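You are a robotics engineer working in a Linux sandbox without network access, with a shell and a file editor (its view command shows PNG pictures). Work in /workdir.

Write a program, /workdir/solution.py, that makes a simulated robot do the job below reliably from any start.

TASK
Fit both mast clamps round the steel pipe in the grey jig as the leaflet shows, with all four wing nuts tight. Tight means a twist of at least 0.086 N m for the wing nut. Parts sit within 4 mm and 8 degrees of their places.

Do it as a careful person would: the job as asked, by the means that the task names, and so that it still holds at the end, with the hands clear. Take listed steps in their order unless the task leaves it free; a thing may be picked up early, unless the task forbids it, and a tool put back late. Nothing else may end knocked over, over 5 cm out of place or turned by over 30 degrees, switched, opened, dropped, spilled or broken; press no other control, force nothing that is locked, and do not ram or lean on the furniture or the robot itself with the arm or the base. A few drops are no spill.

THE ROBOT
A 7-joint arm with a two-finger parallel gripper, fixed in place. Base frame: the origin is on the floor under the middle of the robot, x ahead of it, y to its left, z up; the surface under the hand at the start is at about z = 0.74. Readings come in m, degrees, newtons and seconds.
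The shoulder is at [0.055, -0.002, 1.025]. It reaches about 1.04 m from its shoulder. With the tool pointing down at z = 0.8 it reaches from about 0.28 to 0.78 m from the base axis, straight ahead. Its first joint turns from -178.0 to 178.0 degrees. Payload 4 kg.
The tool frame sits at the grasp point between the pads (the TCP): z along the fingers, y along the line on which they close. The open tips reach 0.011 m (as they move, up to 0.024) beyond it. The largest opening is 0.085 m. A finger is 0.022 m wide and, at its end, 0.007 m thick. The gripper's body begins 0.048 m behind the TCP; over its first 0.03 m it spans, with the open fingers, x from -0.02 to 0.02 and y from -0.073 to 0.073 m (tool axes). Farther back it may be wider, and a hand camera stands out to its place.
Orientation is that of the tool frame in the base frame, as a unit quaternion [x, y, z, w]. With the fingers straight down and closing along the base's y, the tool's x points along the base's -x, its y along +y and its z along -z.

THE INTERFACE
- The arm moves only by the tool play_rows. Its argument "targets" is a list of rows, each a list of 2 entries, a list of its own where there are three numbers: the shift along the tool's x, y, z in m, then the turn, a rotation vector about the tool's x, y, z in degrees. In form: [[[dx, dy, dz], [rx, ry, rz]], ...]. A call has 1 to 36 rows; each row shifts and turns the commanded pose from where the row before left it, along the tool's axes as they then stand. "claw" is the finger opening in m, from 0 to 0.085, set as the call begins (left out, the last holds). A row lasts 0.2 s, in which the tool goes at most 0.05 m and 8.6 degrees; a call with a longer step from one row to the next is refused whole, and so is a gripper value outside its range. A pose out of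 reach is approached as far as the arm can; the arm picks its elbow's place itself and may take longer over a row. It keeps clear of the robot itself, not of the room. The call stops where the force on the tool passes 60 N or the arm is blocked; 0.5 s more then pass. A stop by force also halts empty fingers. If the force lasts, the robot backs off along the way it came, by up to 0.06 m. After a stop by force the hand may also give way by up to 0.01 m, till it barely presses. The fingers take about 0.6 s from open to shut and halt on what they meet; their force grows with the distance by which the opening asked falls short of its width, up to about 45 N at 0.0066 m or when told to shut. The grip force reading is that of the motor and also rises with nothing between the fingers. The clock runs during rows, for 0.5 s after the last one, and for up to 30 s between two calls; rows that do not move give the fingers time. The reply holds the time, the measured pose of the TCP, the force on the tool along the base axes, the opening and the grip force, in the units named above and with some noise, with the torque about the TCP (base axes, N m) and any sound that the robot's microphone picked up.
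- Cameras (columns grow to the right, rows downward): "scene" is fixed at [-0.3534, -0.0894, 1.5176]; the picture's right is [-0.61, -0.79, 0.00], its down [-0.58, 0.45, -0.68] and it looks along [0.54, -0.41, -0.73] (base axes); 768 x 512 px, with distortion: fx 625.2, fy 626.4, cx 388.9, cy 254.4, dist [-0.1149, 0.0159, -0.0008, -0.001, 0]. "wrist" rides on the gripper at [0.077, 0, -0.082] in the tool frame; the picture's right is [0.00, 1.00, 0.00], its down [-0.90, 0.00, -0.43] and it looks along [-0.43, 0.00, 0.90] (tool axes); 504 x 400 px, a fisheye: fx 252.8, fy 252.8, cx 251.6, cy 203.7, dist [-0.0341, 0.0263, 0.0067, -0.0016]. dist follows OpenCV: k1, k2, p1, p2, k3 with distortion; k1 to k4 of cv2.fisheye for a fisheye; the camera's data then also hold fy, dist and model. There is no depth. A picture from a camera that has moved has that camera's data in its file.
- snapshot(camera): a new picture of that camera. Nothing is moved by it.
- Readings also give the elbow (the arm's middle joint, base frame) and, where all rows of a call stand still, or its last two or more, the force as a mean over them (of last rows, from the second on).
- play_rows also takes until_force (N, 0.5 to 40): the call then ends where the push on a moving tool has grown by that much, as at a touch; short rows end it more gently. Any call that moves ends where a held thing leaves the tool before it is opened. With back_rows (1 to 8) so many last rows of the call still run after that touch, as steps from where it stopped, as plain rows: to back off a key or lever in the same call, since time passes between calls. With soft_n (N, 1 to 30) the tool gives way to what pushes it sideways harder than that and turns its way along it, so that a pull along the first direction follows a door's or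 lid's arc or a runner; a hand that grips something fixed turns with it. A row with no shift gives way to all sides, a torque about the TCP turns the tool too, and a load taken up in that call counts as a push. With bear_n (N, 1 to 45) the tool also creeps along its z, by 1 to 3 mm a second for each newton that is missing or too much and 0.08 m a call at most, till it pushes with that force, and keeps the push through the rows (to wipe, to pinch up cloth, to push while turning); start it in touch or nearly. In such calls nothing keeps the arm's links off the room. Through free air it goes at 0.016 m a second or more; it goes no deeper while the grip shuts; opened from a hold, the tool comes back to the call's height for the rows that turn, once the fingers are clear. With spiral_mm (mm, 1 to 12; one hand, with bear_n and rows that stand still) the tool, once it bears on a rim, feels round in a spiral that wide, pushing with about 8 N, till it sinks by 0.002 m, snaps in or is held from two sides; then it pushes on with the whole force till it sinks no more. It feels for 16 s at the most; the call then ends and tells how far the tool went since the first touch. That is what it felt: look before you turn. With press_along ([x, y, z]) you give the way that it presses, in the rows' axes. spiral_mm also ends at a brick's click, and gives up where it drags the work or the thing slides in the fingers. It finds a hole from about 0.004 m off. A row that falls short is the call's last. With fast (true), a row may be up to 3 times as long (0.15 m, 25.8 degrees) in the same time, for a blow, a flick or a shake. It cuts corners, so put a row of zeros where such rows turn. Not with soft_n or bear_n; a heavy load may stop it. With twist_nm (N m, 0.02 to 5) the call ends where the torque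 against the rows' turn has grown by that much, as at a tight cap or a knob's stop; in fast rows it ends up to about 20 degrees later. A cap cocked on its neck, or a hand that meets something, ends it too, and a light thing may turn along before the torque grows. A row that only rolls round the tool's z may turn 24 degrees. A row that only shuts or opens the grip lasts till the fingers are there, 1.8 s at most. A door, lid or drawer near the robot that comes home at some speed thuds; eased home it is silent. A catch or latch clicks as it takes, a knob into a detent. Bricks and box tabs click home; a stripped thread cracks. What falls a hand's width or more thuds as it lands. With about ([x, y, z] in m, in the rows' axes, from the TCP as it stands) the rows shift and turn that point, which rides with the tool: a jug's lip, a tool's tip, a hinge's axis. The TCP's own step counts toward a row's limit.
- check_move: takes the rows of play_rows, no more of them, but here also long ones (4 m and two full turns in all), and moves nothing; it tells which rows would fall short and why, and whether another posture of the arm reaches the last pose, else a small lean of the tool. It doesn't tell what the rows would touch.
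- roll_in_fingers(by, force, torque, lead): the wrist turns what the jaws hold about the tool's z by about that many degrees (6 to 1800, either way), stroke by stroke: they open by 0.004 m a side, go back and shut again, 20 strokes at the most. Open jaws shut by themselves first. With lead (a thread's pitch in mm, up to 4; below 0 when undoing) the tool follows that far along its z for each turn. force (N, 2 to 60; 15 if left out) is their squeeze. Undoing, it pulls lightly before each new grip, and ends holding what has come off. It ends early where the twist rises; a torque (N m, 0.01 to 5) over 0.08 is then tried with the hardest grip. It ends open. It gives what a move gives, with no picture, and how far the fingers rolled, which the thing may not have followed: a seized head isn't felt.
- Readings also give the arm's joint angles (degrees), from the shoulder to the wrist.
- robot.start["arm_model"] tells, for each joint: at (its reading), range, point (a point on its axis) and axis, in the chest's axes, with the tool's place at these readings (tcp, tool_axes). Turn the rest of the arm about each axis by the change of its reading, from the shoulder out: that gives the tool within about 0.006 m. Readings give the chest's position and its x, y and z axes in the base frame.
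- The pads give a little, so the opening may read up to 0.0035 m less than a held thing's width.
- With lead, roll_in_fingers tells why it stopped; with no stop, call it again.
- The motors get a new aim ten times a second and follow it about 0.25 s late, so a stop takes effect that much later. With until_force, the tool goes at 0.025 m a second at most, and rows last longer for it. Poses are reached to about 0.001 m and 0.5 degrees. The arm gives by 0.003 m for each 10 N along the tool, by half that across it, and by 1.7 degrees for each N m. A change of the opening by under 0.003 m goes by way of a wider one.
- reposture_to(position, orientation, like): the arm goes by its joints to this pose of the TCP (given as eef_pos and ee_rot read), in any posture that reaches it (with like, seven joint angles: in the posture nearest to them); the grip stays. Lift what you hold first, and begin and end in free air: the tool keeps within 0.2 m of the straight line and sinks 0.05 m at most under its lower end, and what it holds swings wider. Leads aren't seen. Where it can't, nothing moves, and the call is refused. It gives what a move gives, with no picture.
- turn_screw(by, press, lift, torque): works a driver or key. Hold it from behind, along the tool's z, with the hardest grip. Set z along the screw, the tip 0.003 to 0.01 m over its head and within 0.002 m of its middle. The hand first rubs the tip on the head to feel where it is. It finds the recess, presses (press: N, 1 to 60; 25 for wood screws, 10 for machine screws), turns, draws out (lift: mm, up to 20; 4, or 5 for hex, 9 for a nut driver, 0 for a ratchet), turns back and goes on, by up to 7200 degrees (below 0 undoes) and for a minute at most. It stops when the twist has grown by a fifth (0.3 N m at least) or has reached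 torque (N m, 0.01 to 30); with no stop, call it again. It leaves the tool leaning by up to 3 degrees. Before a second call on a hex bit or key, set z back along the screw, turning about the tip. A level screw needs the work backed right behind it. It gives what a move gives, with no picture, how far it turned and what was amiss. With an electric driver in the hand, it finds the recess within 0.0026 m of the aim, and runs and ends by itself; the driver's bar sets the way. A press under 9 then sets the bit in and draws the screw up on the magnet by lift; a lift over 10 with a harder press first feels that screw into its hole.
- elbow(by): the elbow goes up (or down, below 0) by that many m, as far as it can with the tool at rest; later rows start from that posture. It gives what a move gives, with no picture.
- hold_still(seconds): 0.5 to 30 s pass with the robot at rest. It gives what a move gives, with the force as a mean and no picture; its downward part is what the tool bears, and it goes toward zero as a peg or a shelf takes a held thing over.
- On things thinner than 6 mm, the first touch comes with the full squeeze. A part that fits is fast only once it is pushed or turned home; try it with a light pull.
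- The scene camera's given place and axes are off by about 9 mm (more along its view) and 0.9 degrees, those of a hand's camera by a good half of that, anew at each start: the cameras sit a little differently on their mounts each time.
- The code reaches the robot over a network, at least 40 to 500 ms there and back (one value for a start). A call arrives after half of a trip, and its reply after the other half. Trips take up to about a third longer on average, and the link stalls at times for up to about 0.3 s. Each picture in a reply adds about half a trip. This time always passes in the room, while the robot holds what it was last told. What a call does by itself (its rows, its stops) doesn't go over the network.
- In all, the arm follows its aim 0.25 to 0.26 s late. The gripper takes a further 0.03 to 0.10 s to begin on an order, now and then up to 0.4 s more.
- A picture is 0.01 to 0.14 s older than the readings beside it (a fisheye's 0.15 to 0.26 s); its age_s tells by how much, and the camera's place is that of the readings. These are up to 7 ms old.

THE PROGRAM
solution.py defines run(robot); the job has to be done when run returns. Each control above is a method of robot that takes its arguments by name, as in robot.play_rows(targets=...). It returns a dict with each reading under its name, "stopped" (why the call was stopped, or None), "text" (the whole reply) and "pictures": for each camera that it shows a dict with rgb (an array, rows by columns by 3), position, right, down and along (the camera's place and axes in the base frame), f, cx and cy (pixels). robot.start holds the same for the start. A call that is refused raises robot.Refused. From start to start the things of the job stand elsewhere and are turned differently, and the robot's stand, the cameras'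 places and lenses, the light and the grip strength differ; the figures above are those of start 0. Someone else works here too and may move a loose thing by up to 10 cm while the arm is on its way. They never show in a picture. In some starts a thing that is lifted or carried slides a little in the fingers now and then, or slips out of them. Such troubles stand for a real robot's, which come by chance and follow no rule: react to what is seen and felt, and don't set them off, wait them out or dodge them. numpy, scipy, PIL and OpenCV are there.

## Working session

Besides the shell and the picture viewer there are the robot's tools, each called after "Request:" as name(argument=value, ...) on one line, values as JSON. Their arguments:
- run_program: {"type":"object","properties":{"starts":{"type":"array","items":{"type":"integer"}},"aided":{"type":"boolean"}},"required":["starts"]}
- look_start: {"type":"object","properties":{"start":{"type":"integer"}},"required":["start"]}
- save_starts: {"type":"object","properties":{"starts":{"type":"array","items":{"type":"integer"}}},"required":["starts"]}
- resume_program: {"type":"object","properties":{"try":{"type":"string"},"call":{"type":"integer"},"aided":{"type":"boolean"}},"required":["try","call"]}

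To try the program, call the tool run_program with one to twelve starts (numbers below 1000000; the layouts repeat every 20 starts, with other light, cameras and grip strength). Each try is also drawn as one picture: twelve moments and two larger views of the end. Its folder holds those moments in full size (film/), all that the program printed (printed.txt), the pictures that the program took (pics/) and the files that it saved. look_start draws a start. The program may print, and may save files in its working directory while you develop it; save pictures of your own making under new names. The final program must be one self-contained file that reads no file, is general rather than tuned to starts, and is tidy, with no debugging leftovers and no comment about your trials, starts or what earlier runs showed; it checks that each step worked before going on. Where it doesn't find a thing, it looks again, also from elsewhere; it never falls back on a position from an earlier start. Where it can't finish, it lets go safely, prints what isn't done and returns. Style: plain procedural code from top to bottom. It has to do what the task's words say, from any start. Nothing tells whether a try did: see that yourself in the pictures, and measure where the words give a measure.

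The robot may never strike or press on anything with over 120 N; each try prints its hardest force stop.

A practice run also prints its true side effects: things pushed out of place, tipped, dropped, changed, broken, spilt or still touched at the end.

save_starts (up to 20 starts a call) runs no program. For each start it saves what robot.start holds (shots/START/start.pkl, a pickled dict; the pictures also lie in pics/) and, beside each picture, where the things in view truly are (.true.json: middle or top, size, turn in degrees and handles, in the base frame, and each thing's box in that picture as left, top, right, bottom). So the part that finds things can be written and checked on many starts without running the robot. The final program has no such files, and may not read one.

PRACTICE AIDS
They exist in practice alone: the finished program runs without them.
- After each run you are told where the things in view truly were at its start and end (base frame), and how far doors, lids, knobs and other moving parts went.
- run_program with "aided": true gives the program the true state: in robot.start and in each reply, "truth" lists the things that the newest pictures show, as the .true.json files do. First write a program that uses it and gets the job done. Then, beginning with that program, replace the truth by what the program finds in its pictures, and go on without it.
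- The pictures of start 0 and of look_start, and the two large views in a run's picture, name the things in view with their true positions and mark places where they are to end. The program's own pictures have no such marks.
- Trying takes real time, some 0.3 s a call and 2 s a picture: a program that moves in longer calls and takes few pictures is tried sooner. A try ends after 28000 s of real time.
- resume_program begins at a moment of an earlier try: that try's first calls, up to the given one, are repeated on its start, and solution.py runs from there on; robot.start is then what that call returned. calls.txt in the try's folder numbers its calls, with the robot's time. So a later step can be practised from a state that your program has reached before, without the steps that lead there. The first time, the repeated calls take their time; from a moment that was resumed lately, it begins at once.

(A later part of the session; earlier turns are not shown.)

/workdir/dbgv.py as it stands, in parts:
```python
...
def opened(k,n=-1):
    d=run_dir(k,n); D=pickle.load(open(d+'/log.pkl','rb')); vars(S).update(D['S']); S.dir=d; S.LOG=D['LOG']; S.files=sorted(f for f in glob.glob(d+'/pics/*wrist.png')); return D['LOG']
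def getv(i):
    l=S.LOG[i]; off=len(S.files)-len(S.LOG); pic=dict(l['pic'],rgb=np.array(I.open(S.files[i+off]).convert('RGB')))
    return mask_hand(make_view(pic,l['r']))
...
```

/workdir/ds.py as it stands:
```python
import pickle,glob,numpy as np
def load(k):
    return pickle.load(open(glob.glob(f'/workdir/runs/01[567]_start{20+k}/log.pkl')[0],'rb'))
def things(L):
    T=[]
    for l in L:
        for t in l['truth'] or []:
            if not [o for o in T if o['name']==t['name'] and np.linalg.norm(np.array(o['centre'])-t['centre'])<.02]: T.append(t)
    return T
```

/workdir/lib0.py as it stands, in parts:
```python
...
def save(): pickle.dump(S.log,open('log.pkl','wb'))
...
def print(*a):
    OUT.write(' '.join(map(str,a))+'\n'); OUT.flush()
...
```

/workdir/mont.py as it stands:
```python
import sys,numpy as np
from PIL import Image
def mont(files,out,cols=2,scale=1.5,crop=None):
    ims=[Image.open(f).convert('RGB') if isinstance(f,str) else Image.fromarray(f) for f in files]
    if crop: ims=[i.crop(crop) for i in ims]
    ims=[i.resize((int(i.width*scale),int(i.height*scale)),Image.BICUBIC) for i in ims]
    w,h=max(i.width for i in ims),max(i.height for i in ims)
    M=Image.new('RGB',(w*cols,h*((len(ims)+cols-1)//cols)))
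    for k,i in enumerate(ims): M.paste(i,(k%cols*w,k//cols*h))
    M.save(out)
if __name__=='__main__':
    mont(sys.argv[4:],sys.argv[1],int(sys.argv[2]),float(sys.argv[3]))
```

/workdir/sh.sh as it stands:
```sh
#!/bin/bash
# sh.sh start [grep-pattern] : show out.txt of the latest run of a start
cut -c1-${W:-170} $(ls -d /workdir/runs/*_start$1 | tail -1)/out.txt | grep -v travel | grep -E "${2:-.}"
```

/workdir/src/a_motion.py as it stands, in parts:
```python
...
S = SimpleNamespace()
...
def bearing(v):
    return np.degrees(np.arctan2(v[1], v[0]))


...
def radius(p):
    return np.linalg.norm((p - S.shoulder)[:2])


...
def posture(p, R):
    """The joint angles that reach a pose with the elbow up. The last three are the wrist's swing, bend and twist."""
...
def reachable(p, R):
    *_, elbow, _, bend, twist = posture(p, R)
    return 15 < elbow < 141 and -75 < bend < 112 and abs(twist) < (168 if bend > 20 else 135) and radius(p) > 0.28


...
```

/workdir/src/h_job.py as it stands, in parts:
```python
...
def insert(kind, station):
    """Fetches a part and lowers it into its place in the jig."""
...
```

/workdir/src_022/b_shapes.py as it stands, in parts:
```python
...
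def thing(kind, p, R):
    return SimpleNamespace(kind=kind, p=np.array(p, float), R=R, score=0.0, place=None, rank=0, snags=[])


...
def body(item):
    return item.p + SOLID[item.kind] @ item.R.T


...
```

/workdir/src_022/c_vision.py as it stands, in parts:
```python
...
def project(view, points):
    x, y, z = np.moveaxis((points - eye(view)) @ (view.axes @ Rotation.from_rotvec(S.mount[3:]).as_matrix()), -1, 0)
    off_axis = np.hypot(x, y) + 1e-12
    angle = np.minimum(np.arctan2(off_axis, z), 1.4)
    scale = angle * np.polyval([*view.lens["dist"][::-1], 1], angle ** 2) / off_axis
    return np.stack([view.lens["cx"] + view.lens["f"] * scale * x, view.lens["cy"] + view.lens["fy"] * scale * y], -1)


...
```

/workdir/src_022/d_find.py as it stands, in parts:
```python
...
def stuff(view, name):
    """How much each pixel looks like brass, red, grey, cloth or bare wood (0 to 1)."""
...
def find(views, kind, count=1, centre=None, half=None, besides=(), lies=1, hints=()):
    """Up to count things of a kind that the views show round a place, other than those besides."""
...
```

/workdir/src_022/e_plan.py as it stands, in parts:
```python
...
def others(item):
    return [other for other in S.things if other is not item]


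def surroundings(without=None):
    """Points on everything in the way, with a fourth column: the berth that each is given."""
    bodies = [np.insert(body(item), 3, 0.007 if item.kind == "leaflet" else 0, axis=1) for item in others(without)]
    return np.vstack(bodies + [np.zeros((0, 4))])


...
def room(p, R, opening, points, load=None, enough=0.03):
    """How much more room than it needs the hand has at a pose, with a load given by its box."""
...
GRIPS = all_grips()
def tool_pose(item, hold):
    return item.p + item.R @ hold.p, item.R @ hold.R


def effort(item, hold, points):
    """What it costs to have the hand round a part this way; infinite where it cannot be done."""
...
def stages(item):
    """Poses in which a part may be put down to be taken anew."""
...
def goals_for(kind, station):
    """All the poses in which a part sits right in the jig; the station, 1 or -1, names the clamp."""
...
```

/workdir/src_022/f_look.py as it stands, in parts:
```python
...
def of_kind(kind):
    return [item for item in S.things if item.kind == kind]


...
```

```bash
cd /workdir && grep -B5 -A3 SETBACK runs/023_start52/rows.txt | cut -c1-300 | head -30; for s in 46 50; do echo == $s; W=330 ./sh.sh $s 'survey|SETB|chosen|located|calib' | head -24; done
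```

```text
travel 8 0.03 0.019 top 1.02
    16.6 rows 9 {'claw': 0.085} [0.2161, 0.4429, 1.0201] e [ 0.7 -0.7  0.1] [ 0.2 -0.1  0. ] F [-0.7, 0.3, -0.4] [0.03, 0.01, -0.01] op 0.085 q [176 -15  95 121  41  28 -37] [ 70   4   0 119  -1  22   1] 
    17.4 rows 1 {} [0.2161, 0.4429, 1.0202] e [ 0.7 -0.7  0.2] [ 0.2 -0.1  0. ] F [-0.4, -0.4, 0.2] [-0.02, 0.0, -0.01] op 0.085 q [175 -15  95 121  40  28 -36] [ 70   4   0 119  -1  22   1] mean force: [-0.57, -0.18, -0.08]
travel 28 0.03 0.019 top 1.018
    21.1 rows 29 {} [0.2259, 0.4405, 1.0183] e [-238.4  202.6  151.5] [-51.2   7.4 164.8] F [0.4, 0.4, 0.6] [0.0, 0.02, 0.05] op 0.085 q [175 -19  92 121  50  32 -50] [ 69   4   0 119  -1  22  -3] out of reach, approached as far as the arm can: row 2 (row 2: joint 1 at its end (1 is at the shoulder)
SETBACK a move was stopped: fell short
    22.2 rows 3 {'claw': 0.085} [0.2258, 0.4404, 1.0184] e [-0.1 -0.1  0.1] [-0.  -0.1 -0.2] F [0.9, 0.4, -0.5] [-0.01, -0.01, 0.02] op 0.085 q [175 -19  92 121  50  32 -50] [ 69   4   0 119   0  22  -4] mean force: [-0.32, -0.04, 0.0]
    23.8 rows 5 {} [0.2203, 0.4264, 1.0384] e [-0.6 -0.7 -0.4] [-0.  -0.1 -0.2] F [0.9, -0.5, 0.1] [0.0, -0.01, 0.05] op 0.085 q [166 -19  80 120  47  36 -47] [ 69   1   0 119   0  26  -4] 
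    25.4 rows 5 {} [0.2202, 0.426, 1.0686] e [-0.7 -1.1 -0.2] [-0.  -0.1 -0.2] F [0.4, -0.3, -0.1] [0.02, 0.01, -0.01] op 0.085 q [162 -21  73 116  44  42 -45] [ 69  -1   0 114   0  32  -4] 
--
travel 8 0.03 0.019 top 1.02
    36.8 rows 9 {'claw': 0.085} [0.524, -0.0749, 1.0229] e [0.5 1.3 2.9] [ 0.2  0.1 -0.4] F [0.4, -0.6, 0.9] [0.01, -0.01, 0.0] op 0.085 q [ 95 -16  92 120  44  29 -40] [ -9   4   0 119   0  22   1] 
    37.6 rows 1 {} [0.524, -0.0746, 1.0229] e [0.5 1.6 2.9] [ 0.2  0.1 -0.5] F [0.2, -0.2, -0.3] [0.0, 0.01, 0.02] op 0.085 q [ 95 -16  92 120  44  29 -40] [ -9   4   0 119   0  22   1] mean force: [0.0, 0.52, 0.18]
travel 18 0.03 0.019 top 1.016
    44.1 rows 19 {} [0.4719, 0.2254, 0.8739] e [  7.2 -12.3   7.1] [ 0.5 -1.1 -4.8] F [1.1, -0.2, 0.1] [0.02, -0.01, 0.03] op 0.085 q [ 176  -40  132   99   35   56 -175] [  29   32    0   98    0   49 -146] out of reach, approached as far as the arm can: row 17 (row 17: joint 1, 7 at its end (1 is 
SETBACK a move was stopped: fell short
    45.3 rows 3 {'claw': 0.085} [0.4721, 0.2254, 0.8738] e [ 0.2  0.  -0.1] [0. 0. 0.] F [0.2, -0.3, -0.4] [0.0, 0.01, 0.02] op 0.085 q [ 176  -40  132   99   35   56 -175] [  29   32    0   98    0   49 -146] mean force: [0.05, -0.08, 0.11]
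    46.9 rows 5 {} [0.4722, 0.2257, 0.8987] e [ 0.7  0.6 -0.2] [ 0.2 -0.  -0. ] F [-0.6, 0.3, -0.7] [-0.01, 0.01, -0.03] op 0.085 q [ 174  -38  130   97   33   59 -174] [  29   30    0   96    0   53 -146] 
    48.4 rows 5 {} [0.4713, 0.2258, 0.9289] e [-0.2  0.7  0. ] [ 0.2 -0.  -0. ] F [0.0, -0.1, 0.8] [-0.02, -0.02, 0.0] op 0.085 q [ 173  -36  128   95   31   64 -172] [  29   27    0   94    0   58 -146] 
--
travel 8 0.03 0.019 top 1.02
    59.4 rows 9 {'claw': 0.085} [0.3988, 0.3242, 1.0209] e [-0.9 -0.4  0.9] [-0.4  0.2 -0.1] F [0.1, -0.2, -0.2] [-0.03, 0.01, 0.01] op 0.085 q [151 -29  83 121  64  43 -59] [ 44   4   0 119   2  22  -2] 
    60.2 rows 1 {} [0.399, 0.3239, 1.0207] e [-0.7 -0.7  0.7] [-0.4  0.2 -0.1] F [0.2, 0.2, 0.0] [-0.03, -0.05, 0.01] op 0.085 q [151 -29  83 121  64  43 -59] [ 44   4   0 119   2  22  -2] mean force: [0.09, -0.21, -0.08]
travel 8 0.03 0.019 top 1.02
    62.7 rows 9 {'claw': 0.085} [0.22, 0.4431, 1.0206] e [ 4.6 -0.5  0.6] [-0.3  0.1  0.2] F [0.5, -0.1, -0.6] [0.0, -0.02, 0.02] op 0.085 q [175 -18  92 121  49  31 -44] [ 70   4   0 119   0  22   0] out of reach, approached as far as the arm can: row 8 (row 8: joint 1 at its end (1 is at the shoul
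SETBACK a move was stopped: fell short
    63.9 rows 3 {'claw': 0.085} [0.2203, 0.4431, 1.0205] e [ 0.3  0.  -0.1] [ 0.2 -0.  -0. ] F [0.2, 0.7, 0.0] [-0.02, -0.02, 0.03] op 0.085 q [175 -19  92 121  49  31 -44] [ 70   4   0 119  -1  22   1] mean force: [-0.15, 0.26, -0.07]
    65.5 rows 5 {} [0.2145, 0.4287, 1.0409] e [-0.6 -0.9 -0.1] [0.1 0.1 0. ] F [-0.1, -0.4, 0.7] [0.0, -0.03, 0.02] op 0.085 q [165 -19  79 120  46  35 -42] [ 70   0   0 119   0  26   1] 
    67.0 rows 5 {} [0.2134, 0.429, 1.0704] e [-1.7 -0.6 -0.6] [ 0.2 -0.  -0. ] F [-0.5, -0.4, -0.2] [0.01, 0.04, 0.0] op 0.085 q [162 -20  72 116  43  42 -40] [ 70  -2   0 114   0  32   1] 
--
== 46
0 p-1 ## survey ()
56 p10 calibrated 7 [-0.0026 -0.0326 -0.1085  0.0012 -0.002  -0.0041] [ 0.5443 -0.0834  0.743 ] 0.0717636068006183
56 p10 SETBACK the jig does not show clearly
61 p10 ## survey ()
118 p21 calibrated 7 [-0.0044 -0.0327 -0.108   0.0016  0.0032 -0.0005] [ 0.6149 -0.0997  0.7409] 0.8368356905781118
118 p21 survey [('leaflet', [0.896, 0.039, 0.741], (0.9)), ('jig', [0.615, -0.1, 0.741], (0.84)), ('pipe', [0.513, 0.146, 0.764], (0.79)), ('saddle', [0.675, -0.292, 0.769], (0.91)), ('saddle', [0.467, -0.337, 0.765], (0.78)), ('bolt', [0.65, 0.343, 0.758], (0.89)), ('bolt', [0.65, 0.238, 0.759], (0.88)), ('nut', [0.754, -0.136,
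145 p23 located bolt [0.6503 0.2381 0.7579] [-1.    0.01 -0.02] 0.84 [0.95 0.95] vs [0.3 0.2 0.7] tilt 90
145 p23 chosen bolt 0.065 13.0 False [ 23.  56.   0.  69.  -1.  56. -22.]
189 p27 located bolt [0.6303 0.1236 0.7451] [-1.   -0.02  0.02] 0.81 [0.94 0.91] vs [-0.2 -0.   0.4] tilt 90
189 p27 SETBACK no way to grip the bolt
201 p29 located bolt [0.6304 0.1237 0.7435] [-1.   -0.02 -0.01] 0.81 [0.92 0.91] vs [-0.   0.1 -0.1] tilt 90
201 p29 SETBACK no way to grip the bolt
215 p31 located bolt [0.6305 0.1234 0.7437] [-1.    0.02  0.  ] 0.84 [0.91 0.93] vs [ 0.1 -0.1 -0.4] tilt 90
215 p31 SETBACK no way to grip the bolt
228 p33 located bolt [0.6506 0.342  0.7575] [-1.    0.01 -0.02] 0.84 [0.96 0.96] vs [0.6 0.  0.2] tilt 90
228 p33 chosen bolt 0.065 8.0 False [ 31.  62.   0.  55.  -1.  64. -31.]
275 p37 located bolt [0.572  0.3401 0.7587] [-1.  0. -0.] 0.81 [0.95 0.92] vs [-0.   0.3  0.7] tilt 90
275 p37 chosen bolt 0.065 3.2 True [ 53.  58.   0. 110. -61. -48.  14.]
354 p45 located bolt [0.6301 0.1239 0.7433] [-1.   -0.01 -0.01] 0.84 [0.95 0.95] vs [-0.5  0.3 -0.4] tilt 90
354 p45 SETBACK no way to grip the bolt
367 p47 located bolt [0.63   0.1238 0.7432] [-1.   -0.01 -0.02] 0.84 [0.96 0.96] vs [-0.6  0.1 -0. ] tilt 90
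367 p47 SETBACK no way to grip the bolt
382 p49 located bolt [0.6299 0.1239 0.7434] [-1.   -0.01 -0.02] 0.84 [0.96 0.95] vs [-0.8  0.3  0.1] tilt 90
382 p49 SETBACK no way to grip the bolt
== 50
0 p-1 ## survey ()
57 p10 calibrated 7 [ 0.0024 -0.031  -0.1198  0.0027  0.0093  0.0055] [ 0.5913 -0.0888  0.7405] 0.8439254575416812
57 p10 survey [('leaflet', [0.849, -0.151, 0.741], (0.88)), ('jig', [0.591, -0.089, 0.741], (0.84)), ('pipe', [0.673, 0.115, 0.772], (0.8)), ('saddle', [0.679, -0.3, 0.763], (0.86)), ('saddle', [0.47, -0.255, 0.763], (0.82)), ('bolt', [0.612, 0.06, 0.757], (0.92)), ('bolt', [0.603, 0.165, 0.758], (0.86)), ('nut', [0.578, -0.281,
83 p12 located bolt [0.6129 0.0591 0.757 ] [-1.   -0.02 -0.02] 0.83 [0.95 0.94] vs [-0.   0.5 -0.3] tilt 90
83 p12 chosen bolt 0.065 13.7 False [ 7. 47.  0. 89.  1. 45. -4.]
122 p16 located bolt [0.4512 0.391  0.744 ] [-1. -0.  0.] 0.82 [0.91 0.89] vs [ 0.2  0.4 -0.1] tilt 90
122 p16 SETBACK no way to grip the bolt
136 p18 located bolt [0.4508 0.3905 0.7442] [-1.   -0.01  0.  ] 0.82 [0.9  0.88] vs [0.2 0.2 0.1] tilt 90
136 p18 SETBACK no way to grip the bolt
147 p20 located bolt [0.4513 0.3911 0.7444] [-1.   -0.01  0.01] 0.82 [0.91 0.89] vs [0.2 0.4 0. ] tilt 90
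147 p20 SETBACK no way to grip the bolt
159 p22 located bolt [0.6058 0.1631 0.7576] [-1.   -0.   -0.02] 0.85 [0.96 0.95] vs [0.9 0.4 0.2] tilt 90
159 p22 chosen bolt 0.065 13.7 False [ 18.  48.   0.  86.  -0.  46. -13.]
202 p26 located bolt [ 0.3993 -0.3902  0.7436] [-1.    0.01 -0.01] 0.78 [0.91 0.87] vs [-0.  -0.2  0. ] tilt 90
202 p26 SETBACK no way to grip the bolt
214 p28 located bolt [ 0.399  -0.3902  0.7433] [-1.    0.01 -0.02] 0.79 [0.92 0.86] vs [-0.2 -0.2  0.1] tilt 90
214 p28 SETBACK no way to grip the bolt
```

```bash
cd /workdir && W=200 ./sh.sh 47 | sed -n '/fit_saddle (-1/,$p' | head -40; for s in 48 49 51; do echo == $s;  W=150 ./sh.sh $s 'chosen|pipe|SETB' | cut -d' ' -f1,3-8 | tr '\n' ';'; done
```

```text
523 p51 ## fit_saddle (-1,)
532 p53 jig [-0.1 -0.3  0. ] -0.05 0.86 0.86 [0.83 0.86]
532 p53 legs [-51.1  -1.5  87.8] [-0.    -0.045  0.999] 0.82 vs [0.  0.8 0.3] tilt 2
544 p55 located saddle [ 0.7559 -0.335   0.7687] [-0.01 -0.04  1.  ] 0.85 [0.92 0.98] vs [ 0.3 -0.3  0.7] tilt 0
544 p55 chosen saddle 0.082 9.3 False [-26.  70.   0.  39.   1.  57.  -0.]
550 p56 before grip saddle 0.95 0.97 vs [ 0.3 -0.1  0.9] tilt 0
565 p56 SETBACK a move was stopped: stopped in row 1: the held thing left the tool; the commanded pose is now the measured one
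571 p56 ## fit_saddle (-1,)
580 p58 jig [ 0.2 -0.1  0. ] -0.03 0.85 0.85 [0.82 0.79]
580 p58 legs [-51.3  -1.4  87.6] [-0.    -0.032  0.999] 0.76 vs [-0.   0.4  0.1] tilt 2
591 p60 located saddle [ 0.7687 -0.3186  0.7672] [-0.1   0.02  1.  ] 0.79 [0.98 0.89] vs [-0.4  0.4  1.2] tilt 4
591 p60 chosen saddle 0.028 2.0 True [ -30.   71.    0.   34.  -15.   63. -132.]
598 p61 before grip saddle 0.91 0.86 vs [-0.4  0.4  0.8] tilt 4
610 p62 hold saddle 0.0278 0.75 0.78 [ 0.  -0.1 -0. ] [-0.  -0.8 -0. ] vs [-0.9 -0.5  0.6] tilt 4
614 p62 SETBACK a move was stopped: stopped in row 9: the held thing left the tool; the commanded pose is now the measured one
620 p62 ## fit_saddle (-1,)
628 p64 jig [-0.   0.1  0. ] 0.1 0.85 0.85 [0.81 0.86]
628 p64 legs [-51.   -1.4  87.7] [-0.    -0.036  0.999] 0.82 vs [0.3 0.5 0.2] tilt 2
636 p66 located saddle [ 0.6726 -0.2427  0.7518] [ 0.11 -0.1  -0.99] 0.65 [0.77 0.84] vs [-0.9 -0.4  1.7] tilt 170
648 p68 located saddle [ 0.673  -0.2429  0.7529] [ 0.1  -0.13 -0.99] 0.76 [0.92 0.82] vs [-0.2 -0.9  2.7] tilt 170
648 p68 SETBACK no way to grip the saddle
658 p68 ## fit_saddle (-1,)
666 p70 jig [-0. -0.  0.] -0.06 0.85 0.85 [0.81 0.86]
666 p70 legs [-51.2  -1.6  88. ] [-0.    -0.045  0.999] 0.83 vs [0.1 0.6 0.5] tilt 2
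676 p72 located saddle [ 0.6728 -0.2431  0.7524] [ 0.12 -0.11 -0.99] 0.71 [0.9  0.78] vs [-0.7 -0.9  2.2] tilt 170
676 p72 SETBACK no way to grip the saddle
686 p72 ## fit_saddle (-1,)
696 p74 jig [ 0.1 -0.   0. ] -0.04 0.85 0.85 [0.81 0.86]
696 p74 legs [-51.1  -1.6  88. ] [-0.    -0.047  0.999] 0.82 vs [0.2 0.8 0.6] tilt 2
706 p76 located saddle [ 0.6727 -0.243   0.7526] [ 0.12 -0.1  -0.99] 0.72 [0.9 0.8] vs [-0.9 -0.8  2.5] tilt 170
706 p76 SETBACK no way to grip the saddle
716 p76 ## withdraw ()
== 48
56 survey [('leaflet', [0.878, 0.008, 0.74], (0.9)),;84 chosen bolt 0.065 5.5 False [;129 chosen bolt 0.065 2.0 True [;199 chosen bolt 0.065 5.4 False [;240 chosen bolt 0.065 2.1 True [;305 ## fit_pipe ();313 located pipe [0.7048 0.2711 0.7699] [;313 chosen pipe 0.048 0.0 True [23.;325 before grip pipe 0.87 0.93 vs;337 hold pipe 0.0471 0.83 0.88 [0.8;344 hold pipe 0.0471 0.55 0.67 [0.7;363 pipe [-0.1  0.2  0.3];378 chosen saddle 0.028 0.6 True [-24.;438 chosen saddle 0.028 0.6 True [-37.;501 chosen nut 0.0155 0.0 True [-10.;663 chosen nut 0.0155 0.0 True [-42.;837 chosen nut 0.0155 4.0 False [-26.;875 chosen nut 0.0155 0.0 True [-41.;1061 chosen nut 0.003 6.2 False [-16.;1115 chosen nut 0.0155 0.0 True [-41.;1424 pipe [-0.2 -0.   0.4];== 49
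59 survey [('leaflet', [0.882, -0.149, 0.741], (0.92)),;88 chosen bolt 0.065 5.6 False [;135 chosen bolt 0.065 2.1 True [;220 chosen bolt 0.065 5.5 False [;267 chosen bolt 0.065 1.7 True [;336 ## fit_pipe ();345 located pipe [0.7169 0.1709 0.7704] [;345 chosen pipe 0.048 0.0 True [14.;358 before grip pipe 0.89 0.93 vs;371 hold pipe 0.0471 0.78 0.84 [;378 hold pipe 0.0471 0.6 0.64 [;398 pipe [-1.2 -0.5  0.2] 0.63;414 chosen saddle 0.028 0.5 True [-33.;476 chosen saddle 0.028 7.3 False [-26.;530 chosen saddle 0.028 0.7 True [-42.;587 chosen nut 0.0155 0.0 True [-23.;758 chosen nut 0.0155 1.4 True [-27.;942 chosen nut 0.0155 0.2 True [-47.;1121 chosen nut 0.0155 4.3 False [-37.;1161 chosen nut 0.0155 0.0 True [-42.;1512 pipe [-0.9 -0.2  0.3] 0.51;== 51
68 survey [('leaflet', [0.894, -0.02, 0.741], (0.85)),;97 chosen bolt 0.065 5.5 False [;146 chosen bolt 0.065 1.9 True [;231 chosen bolt 0.065 7.0 False [;281 chosen bolt 0.065 3.2 True [;357 ## fit_pipe ();367 located pipe [0.7049 0.0755 0.764 ];367 chosen pipe 0.048 0.0 True [;375 before grip pipe 0.8 0.79 vs;389 hold pipe 0.0476 0.73 0.83 [;397 hold pipe 0.0476 0.61 0.69 [;422 pipe [2.3 0.4 0.6] 0.64 vs;431 before grip pipe 0.64 0.63 vs;464 pipe [0.2 0.4 0.8] 0.63 vs;483 chosen saddle 0.028 1.0 True [-12.;562 chosen saddle 0.082 16.7 False [-30.;615 chosen saddle 0.028 0.7 True [-46.;693 chosen nut 0.0155 0.0 True [-21.;888 chosen nut 0.003 5.0 False [-22.;944 chosen nut 0.0155 0.0 True [-40.;1167 chosen nut 0.003 4.6 False [-39.;1215 chosen nut 0.0155 0.0 True [-41.;1399 chosen nut 0.003 5.6 False [-33.;1447 chosen nut 0.0155 0.0 True [-41.;1825 pipe [ 1.3 -0.2  0.3];
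```

```bash
cd /workdir && grep -B9 -m1 SETBACK runs/023_start47/rows.txt | cut -c1-230; grep -A3 'hold saddle' runs/023_start47/rows.txt | tail -4 | cut -c1-230; head -12 runs/023_start52/rows.txt | cut -c1-200; cat dbgv.py ed.py; grep -A22 'chosen saddle 0.082' runs/023_start51/rows.txt | cut -c1-150 | tail -14
```

```text
    552.3 rows 2 {'claw': 0.085} [0.7444, -0.3276, 0.8151] e [1.1 0.9 0.7] [ 0.1  0.1 -0.1] F [0.4, -1.2, -0.1] [-0.02, -0.01, 0.01] op 0.0847 q [-23  64   7  42  -6  59   2] [-25  65   0  42   0  59   0] mean force: [0.31, 0.06, 
    553.6 rows 2 {} [0.7496, -0.3302, 0.7923] e [ 1.   1.  -0.1] [0.1 0.  0. ] F [0.1, 0.1, -0.8] [0.03, 0.0, -0.01] op 0.0847 q [-24  68   6  40  -7  59   2] [-25  68   0  39   0  59   0] 
    554.9 rows 2 {} [0.749, -0.331, 0.793] e [1.  0.9 0.6] [0.2 0.1 0.1] F [-0.3, 0.5, 0.5] [-0.02, 0.0, 0.0] op 0.0847 q [-24  67   6  40  -7  59   3] [-26  67   0  40   0  59   0] 
    557.4 rows 8 {'until_force': 4} [0.754, -0.333, 0.7722] e [1.5 1.2 0.2] [0.2 0.1 0.1] F [0.1, -0.1, -0.6] [-0.01, 0.02, 0.0] op 0.0847 q [-24  70   6  38  -7  58   2] [-26  70   0  38   0  58   0] 
    558.8 rows 2 {} [0.7545, -0.3323, 0.7715] e [1.1 1.3 0.5] [0.  0.1 0. ] F [-0.6, 0.0, 0.1] [0.02, 0.0, -0.01] op 0.0847 q [-24  70   6  38  -7  58   2] [-25  70   0  38   0  58   0] 
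    560.2 rows 2 {} [0.7538, -0.3332, 0.7717] e [1.2 1.3 1. ] [0.1 0.2 0.1] F [0.5, -0.7, 0.4] [0.01, 0.01, 0.0] op 0.0847 q [-24  70   6  38  -7  58   2] [-26  70   0  38   0  58   0] 
    562.0 rows 3 {'claw': 0.07200000000000001} [0.7538, -0.3333, 0.7717] e [1.2 1.2 1. ] [0.  0.2 0. ] F [-0.1, -0.6, -0.2] [0.0, -0.02, 0.04] op 0.0817 q [-24  70   6  38  -7  58   2] [-26  70   0  38   0  58   0] mean force: [-0
    563.9 rows 5 {} [0.7537, -0.3338, 0.8064] e [1.1 0.7 0.7] [0.  0.2 0. ] F [0.1, -0.6, -0.8] [0.0, 0.0, 0.0] op 0.0718 q [-24  68   7  37  -7  62   2] [-26  68   0  36   0  62   0] 
    565.0 rows 1 {} [0.7536, -0.3338, 0.8059] e [1.  0.7 0.2] [0.1 0.2 0.1] F [0.0, 0.4, 0.8] [-0.02, 0.03, 0.02] op 0.0718 q [-24  68   7  37  -7  62   2] [-26  68   0  36   0  62   0] mean force: [-0.02, 0.14, 0.21] | stopped in
SETBACK a move was stopped: stopped in row 1: the held thing left the tool; the commanded pose is now the measured one
hold saddle 0.0278 0.75 0.78 [ 0.  -0.1 -0. ] [-0.  -0.8 -0. ] vs [-0.9 -0.5  0.6] tilt 4
travel 18 0.0134 0.0057 top 0.888
    613.7 rows 19 {} [0.6113, -0.1983, 0.8706] e [  43.2 -102.1  -17. ] [14.8 18.7 42.9] F [0.7, 0.4, 0.4] [-0.11, 0.09, 0.0] op 0.018 q [-16  43  12  77 -15  57 -96] [ -22   43    0   77   -6   56 -103] stopped in row 9: the held
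SETBACK a move was stopped: stopped in row 9: the held thing left the tool; the commanded pose is now the measured one
## survey ()
travel 28 0.027 0.019 top 1.035
    6.4 rows 29 {'claw': 0.085} [0.5236, -0.0756, 1.0194] e [ 0.1  0.6 -0.6] [-0.1  0.1  0. ] F [0.3, 0.8, 0.5] [0.01, -0.01, 0.0] op 0.085 q [110  -6 118 121  12  22  -9] [ -9   4   0 119   0  22  -1
    7.2 rows 1 {} [0.5238, -0.0756, 1.0195] e [ 0.3  0.6 -0.5] [-0.1  0.1  0. ] F [-0.4, 0.6, -0.4] [0.03, 0.03, 0.0] op 0.085 q [110  -6 118 121  12  22  -8] [ -9   4   0 119   0  22  -1] mean force:
travel 8 0.03 0.019 top 1.02
    9.7 rows 9 {'claw': 0.085} [0.5076, 0.1415, 1.0191] e [ 0.  -1.2 -0.9] [-0.2 -0.2 -0. ] F [0.2, -0.6, 0.4] [0.01, -0.04, 0.0] op 0.085 q [132  -7 113 121  16  23 -13] [ 18   4   0 119   1  22  -1]
    10.6 rows 1 {} [0.5077, 0.1412, 1.019] e [ 0.1 -1.5 -1. ] [-0.1 -0.2  0. ] F [0.2, 0.3, 0.9] [-0.01, -0.01, -0.02] op 0.085 q [132  -7 113 121  16  23 -13] [ 18   4   0 119   0  22   0] mean force
travel 8 0.03 0.019 top 1.02
    13.2 rows 9 {'claw': 0.085} [0.3994, 0.3217, 1.02] e [-0.3 -2.9  0. ] [0.1 0.1 0.1] F [0.1, 0.3, -0.1] [0.0, 0.0, -0.03] op 0.085 q [152  -7 106 121  19  22 -16] [ 43   4   0 120  -1  22   1] 
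    14.0 rows 1 {} [0.3997, 0.3217, 1.02] e [-0.  -2.9  0. ] [0.1 0.1 0.1] F [-0.3, -0.1, 0.2] [0.03, -0.03, -0.01] op 0.085 q [152  -8 106 121  19  22 -16] [ 43   4   0 119  -1  22   1] mean force: [
travel 8 0.03 0.019 top 1.02
    16.6 rows 9 {'claw': 0.085} [0.2161, 0.4429, 1.0201] e [ 0.7 -0.7  0.1] [ 0.2 -0.1  0. ] F [-0.7, 0.3, -0.4] [0.03, 0.01, -0.01] op 0.085 q [176 -15  95 121  41  28 -37] [ 70   4   0 119  -1  22  
from dev import *
import PIL.Image as I
def run_dir(k,n=-1): return sorted(glob.glob(f'/workdir/runs/*_start{k}'))[n]
def opened(k,n=-1):
    d=run_dir(k,n); D=pickle.load(open(d+'/log.pkl','rb')); vars(S).update(D['S']); S.dir=d; S.LOG=D['LOG']; S.files=sorted(f for f in glob.glob(d+'/pics/*wrist.png')); return D['LOG']
def getv(i):
    l=S.LOG[i]; off=len(S.files)-len(S.LOG); pic=dict(l['pic'],rgb=np.array(I.open(S.files[i+off]).convert('RGB')))
    return mask_hand(make_view(pic,l['r']))
def gett(i):
    l=S.LOG[i]; T=[thing(k,p,R) for k,p,R,f in l['things']]
    if l['held']:
        k,p,R=l['held']; v=getv(i); T=[thing(k,v.tcp+v.tool@p,v.tool@R)]+T
    return T
def sub(path, *pairs):
    s=open(path).read()
    for a,b in pairs:
        assert a in s, (path,a)
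        s=s.replace(a,b)
    open(path,'w').write(s)
def between(path,a,b,new):
    s=open(path).read(); i=s.index(a); j=s.index(b,i) if b else len(s)
    open(path,'w').write(s[:i]+new+s[j:])
    575.0 rows 2 {} [0.7739, -0.3521, 0.7883] e [-2.5 -1.5  0.4] [-0.5 -0.1  0.2] F [0.1, 0.3, 0.2] [-0.02, -0.02, 0.01] op 0.0849 q [-27  68  10  44 
    577.5 rows 8 {'until_force': 4} [0.782, -0.3526, 0.7701] e [-2.8 -1.4  1.4] [-0.5 -0.1  0.1] F [-0.4, 0.4, 0.5] [0.02, -0.01, -0.02] op 0.0849 q [
    578.8 rows 2 {} [0.7784, -0.3556, 0.7699] e [-3.6 -2.3  1.7] [-0.5 -0.3 -0. ] F [0.9, 0.8, 0.0] [-0.04, 0.0, -0.02] op 0.0849 q [-27  70  10  41 -
    580.1 rows 2 {} [0.7805, -0.3535, 0.7682] e [-4.  -1.9  1.1] [-0.5 -0.2  0. ] F [-0.2, 0.0, 0.5] [0.01, 0.0, 0.01] op 0.0849 q [-27  70  10  41 -2
    581.4 rows 2 {} [0.782, -0.3536, 0.7677] e [-3.2 -2.1  0.6] [-0.5 -0.2  0. ] F [-0.7, 0.3, 0.6] [0.0, -0.02, 0.0] op 0.0849 q [-27  70  10  41 -25
    583.1 rows 3 {'claw': 0.07200000000000001} [0.782, -0.3535, 0.7679] e [-3.2 -2.   0.8] [-0.4 -0.1  0.2] F [0.1, 1.6, 0.6] [-0.01, 0.0, 0.0] op 0.0
    584.9 rows 5 {} [0.7829, -0.3517, 0.8017] e [-2.3 -0.2 -0.4] [-0.5 -0.2  0. ] F [-0.2, 0.0, -0.7] [-0.03, 0.02, -0.01] op 0.0821 q [-27  68  10  4
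    586.0 rows 1 {} [0.783, -0.3518, 0.8017] e [-2.2 -0.3 -0.4] [-0.5 -0.2  0. ] F [-0.3, 0.0, -0.1] [-0.01, 0.02, -0.04] op 0.0821 q [-27  68  10  40
hold saddle 0.0821 0.77 0.79 [-0.3 -0.2  0. ] [ 0.  -0.2 -0. ] vs [-0.4 -0.3 -0. ] tilt 0
travel 16 -0.003 -0.005 top 0.831
    591.4 rows 17 {} [0.4659, -0.4268, 0.8112] e [-3.7  1.7  2.9] [-0.6  0.4  0. ] F [-0.1, 0.4, -1.2] [0.0, -0.01, -0.01] op 0.0821 q [ -8  53  49  9
    592.7 rows 2 {} [0.4666, -0.4268, 0.8015] e [-3.   1.7  3.2] [-0.6  0.4  0. ] F [0.0, 0.2, -0.7] [0.0, -0.01, -0.02] op 0.0821 q [ -8  54  48  94 
    594.0 rows 2 {} [0.4684, -0.4284, 0.7992] e [-3.3  1.2  3.2] [-0.6  0.3  0.2] F [-0.2, 0.5, -1.8] [0.0, 0.01, -0.03] op 0.0821 q [ -9  54  47  94 
    595.3 rows 2 {} [0.4683, -0.4284, 0.7988] e [-4.   1.3  3.3] [-0.7  0.3  0.3] F [-0.6, 1.0, -0.7] [0.0, -0.03, -0.05] op 0.0821 q [ -9  54  47  94
```

```bash
cd /workdir && cat dev.py && cat > v1.py <<'E'
from dbgv import *
import sys
k=int(sys.argv[1]); L=opened(k); ims=[]
kind=sys.argv[2]; size=int(sys.argv[3])
for i in map(int,sys.argv[4:]):
    v=getv(i); S.mount=L[i]['mount']
    name={'nut': 'wing nut', 'saddle': 'pipe saddle', 'bolt': 'u-bolt', 'pipe': 'short steel pipe'}[kind]
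    T=[t for t in L[i]['truth'] if t['name']==name]
    t=min(T,key=lambda t:np.linalg.norm(project(v,np.array([t['centre']]))[0]-[252,130]))
    x,y=project(v,np.array([t['centre']]))[0].astype(int)
    im=np.pad(v.lens['rgb'],((size,size),(size,size),(0,0)))[y:y+2*size,x:x+2*size]
    ims.append(cv2.resize(im,(400,400),interpolation=cv2.INTER_CUBIC))
rows=[np.hstack((ims[j:j+3]+[ims[0]*0]*3)[:3]) for j in range(0,len(ims),3)]
I.fromarray(np.vstack(rows)).save('pics/v1.png')
E
python v1.py 47 saddle 90 56 59 61 65 66 68
```

```text
import glob,os
_src=''.join(open(f).read() for f in sorted(glob.glob('/workdir/src/[a-z]_*.py')))
exec(compile(_src,'solution_parts','exec'))
from ds import *
from mont import mont
np.set_printoptions(suppress=True,precision=2,linewidth=180)
def note(*a): pass
def keep(*a): pass
def log(*a): pass
def begin(L):
    pic,r=L[0]['pic'],L[0]['r']; S.calibrated=False
    v=make_view(pic,r); S.mount=np.r_[v.axes.T@v.tool@[.077,0,-.082],0,0,0]; learn_arm(pickle.load(open('/workdir/shots/0/start.pkl','rb')))
def mv(l): return mask_hand(make_view(l['pic'],l['r']))
def draw(view,items,scale=3,size=None,edges=None):
    im=cv2.resize(view.lens['rgb'],None,fx=scale,fy=scale,interpolation=cv2.INTER_CUBIC).copy()
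    for it in items:
        px=outline(view,it,EDGES[it.kind] if edges is None else edges)[1]
        for q in (px+.5)*scale-.5: cv2.circle(im,tuple(np.round(q).astype(int)),1,(0,255,255),-1)
    if size:
        c=np.round(px.mean(0)*scale).astype(int); im=np.pad(im,((size,size),(size,size),(0,0))); c=np.clip(c,0,[504*scale,400*scale]); im=im[c[1]+size//2:c[1]+size//2+size,c[0]+size//2:c[0]+size//2+size]
    return im
def true_thing(t):
    c=np.array(t['centre']); n=t['name']; y=t.get('yaw',0)
    if 'jig' in n: return thing('jig',[c[0],c[1],.74],spin(y*UP))
    if n=='wing nut': return thing('nut',c-.0095*UP,spin(y*UP))
    if n=='pipe saddle': return thing('saddle',c+.012*UP,spin((y+90)*UP))
    if n=='short steel pipe': return thing('pipe',c,spin(y*UP))
    if n=='u-bolt': z=-heading(y); return thing('bolt',c+.0385*z,np.column_stack([UP,np.cross(z,UP),z]))
    if 'tray' in n: return thing('pipe tray' if 'pipe' in n else 'tray',[c[0],c[1],.74],spin(y*UP))
```

View /workdir/pics/v1.png

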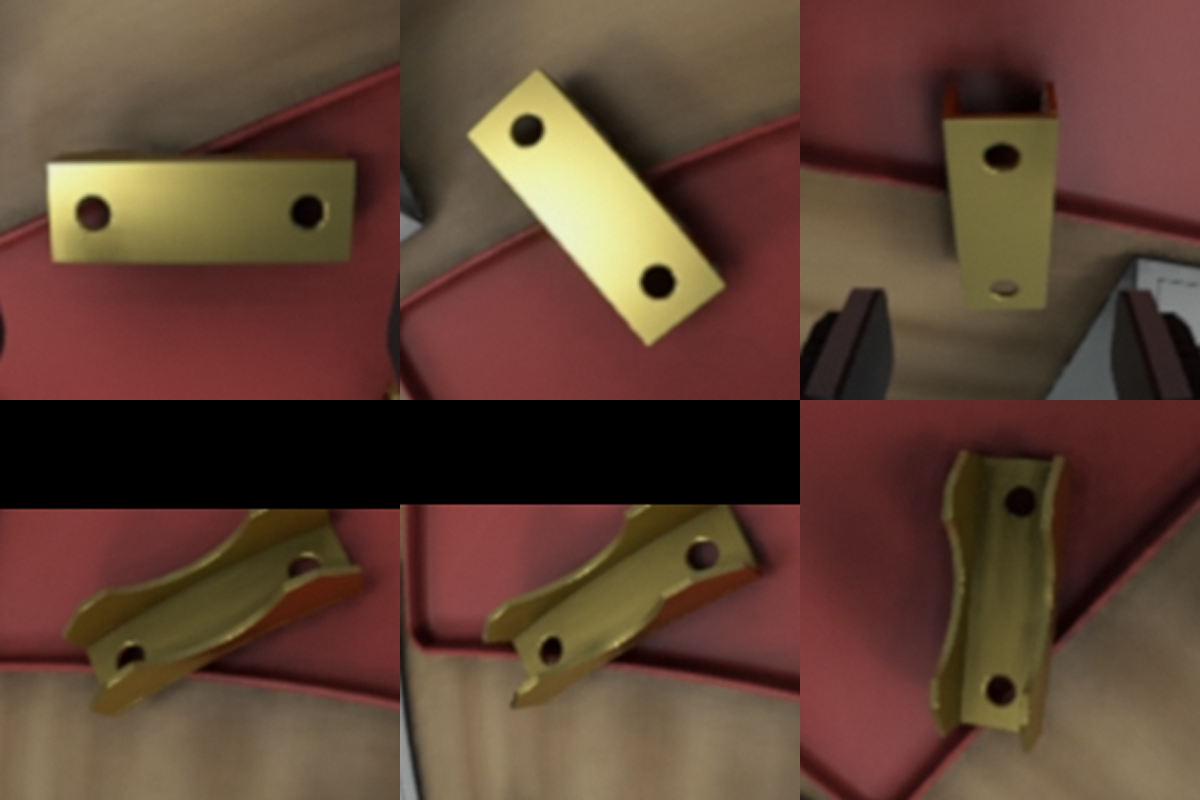

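```bash
cd /workdir && cat > t23.py <<'E'
from dbgv import *
import sys
for k,i in ((46,23),(50,12)):
    L=opened(k); S.things=[thing(k_,p,R) for k_,p,R,f in L[i]['things']]; S.jig=[t for t in S.things if t.kind=='jig'][0]
    item=min(of_kind('bolt'),key=lambda t:radius(t.p)); pts=surroundings(item)
    goals=goals_for('bolt',1); G=GRIPS['bolt']
    fin=[g for g in G if g.final]
    print(k,'there',[round(min(effort(goal,g,pts) for goal in goals),1) for g in fin[:12]])
    for pose in stages(item):
        if pose.p[2]>.75:
            out=[]
            for g in fin[:12:3]+fin[12::3]:
                p,R=tool_pose(pose,g)
                if R[2,2]<-.45: out.append((posture(p,R)[3:].round().astype(int).tolist(),reachable(p,R),round(room(p,R,g.opening,pts)*1e3,1)))
            print(pose.p.round(3),round(min(effort(pose,g,pts) for g in fin),1),round(min(effort(pose,g,pts)+effort(item,g,pts) for g in G),1),str(out[:4]).replace('np.','').replace('float64','').replace('True_','T').replace('False_','F'))
E
python t23.py | awk 'NR==1||/there/||NR%2==0' | cut -c1-260
```

```text
46 there [inf, inf, inf, np.float64(1.2), np.float64(1.1), np.float64(1.0), np.float64(1.6), np.float64(0.9), np.float64(0.6), inf, inf, inf]
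[0.57 0.24 0.76] 1.3 0.5 [([122, -45, -46, 5], T, (-5.0)), ([124, -43, -55, 0], T, (-5.0)), ([124, -43, -63, -3], T, (-5.0)), ([120, -48, -38, 11], T, (-5.0))]
[0.57 0.25 0.76] 2.4 0.6 [([114, 111, 45, -165], T, (-5.0)), ([115, 113, 51, -170], F, (-5.0)), ([115, -65, -58, 5], T, (-5.0)), ([112, 106, 38, -157], T, (-4.6))]
[0.57 0.23 0.76] 1.7 0.7 [([128, -21, -50, 0], T, (-5.0)), ([130, -21, -61, -3], T, (-5.0)), ([131, -21, -71, -5], T, (-5.0)), ([125, -22, -40, 3], T, (-5.0))]
50 there [inf, inf, inf, inf, inf, inf, np.float64(2.1), np.float64(1.4), np.float64(1.0), inf, inf, inf]
```

```bash
cd /workdir && cat > t23.py <<'E'
from dbgv import *
import sys
def why(p,R,op,item):
    if not reachable(p,R): return 'reach%s'%posture(p,R)[3:].round().astype(int).tolist()
    r={o.kind:room(p,R,op,np.insert(body(o),3,0,axis=1)) for o in others(item)}
    k=min(r,key=r.get); return '%s %.1f'%(k,r[k]*1e3)
for k,i in ((46,23),(50,12)):
    L=opened(k); S.things=[thing(k_,p,R) for k_,p,R,f in L[i]['things']]; S.jig=[t for t in S.things if t.kind=='jig'][0]
    print([(t.kind,t.p.round(3).tolist(),round(bearing(t.R[:,1]))) for t in S.things if 'tray' in t.kind or t.kind in('pipe','bolt')])
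    item=min(of_kind('bolt'),key=lambda t:radius(t.p)); pts=surroundings(item)
    goals=goals_for('bolt',1); G=GRIPS['bolt']
    fin=[g for g in G if g.final]
    for goal in goals: print(k,'goal',[why(*tool_pose(goal,g),g.opening,item) for g in fin[:12:3]])
    for pose in stages(item):
        if pose.p[2]>.75 and pose.R[2,0]<0:
            print(pose.p.round(3),[why(*tool_pose(pose,g),g.opening,item) for g in fin[:12:3]])
E
python t23.py | cut -c1-300
```

```text
[('pipe', [0.513, 0.146, 0.764], -173), ('bolt', [0.65, 0.343, 0.758], 90), ('bolt', [0.65, 0.238, 0.759], 89), ('pipe tray', [0.658, 0.29, 0.741], -180), ('tray', [0.66, -0.287, 0.741], -176)]
46 goal ['reach[111, 65, -19, 138]', 'jig 5.9', 'jig 5.6', 'reach[115, 50, -27, 155]']
46 goal ['reach[0, 12, 132, 19]', 'reach[0, 10, 128, 18]', 'reach[0, 9, 124, 18]', 'reach[0, 14, 135, 20]']
[0.57 0.24 0.76] ['pipe -5.0', 'pipe -5.0', 'pipe -5.0', 'pipe -5.0']
[0.57 0.25 0.76] ['pipe -5.0', 'reach[115, 113, 51, -170]', 'pipe -5.0', 'pipe -4.6']
[0.57 0.23 0.76] ['pipe -5.0', 'pipe -5.0', 'pipe -5.0', 'pipe -5.0']
[('pipe', [0.673, 0.115, 0.772], -175), ('bolt', [0.612, 0.06, 0.757], 94), ('bolt', [0.603, 0.165, 0.758], 94), ('tray', [0.63, -0.435, 0.741], 180)]
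50 goal ['reach[118, 31, -18, 161]', 'reach[114, 56, -9, 136]', 'jig 5.6', 'reach[122, 23, -28, 170]']
50 goal ['reach[0, 6, 133, 9]', 'reach[0, 5, 129, 9]', 'reach[0, 4, 125, 9]', 'reach[0, 7, 136, 10]']
```

```bash
cd /workdir && cat > t24.py <<'E'
from dbgv import *
L=opened(50); S.mount=L[12]['mount']
S.things=[thing(k_,p,R) for k_,p,R,f in L[12]['things']]
views=[getv(i) for i in range(11)]
for nb in (0,1):
    T=find(views,'tray',2); print([(t.p.round(3).tolist(),round(bearing(t.R[:,0])),round(t.score,2),round(t.merit,2)) for t in S.trials])
    break
print(S.wood,[ (t['name'],t['centre']) for t in L[2]['truth'] if 'tray' in t['name']])
ims=[np.hstack([v.lens['rgb'],(np.dstack([stuff(v,'red')]*3)*255).astype(np.uint8)]) for v in views[1:3]]
I.fromarray(np.vstack(ims)).save('pics/v1.png')
E
python t24.py | cut -c1-600
```

```text
[([0.627, -0.434, 0.741], 90, np.float64(0.89), np.float64(0.8)), ([0.569, 0.109, 0.741], 94, np.float64(0.49), np.float64(0.29))]
[4.72 0.18 0.32] [('red saddle tray', [0.627, -0.434, 0.746])]
```

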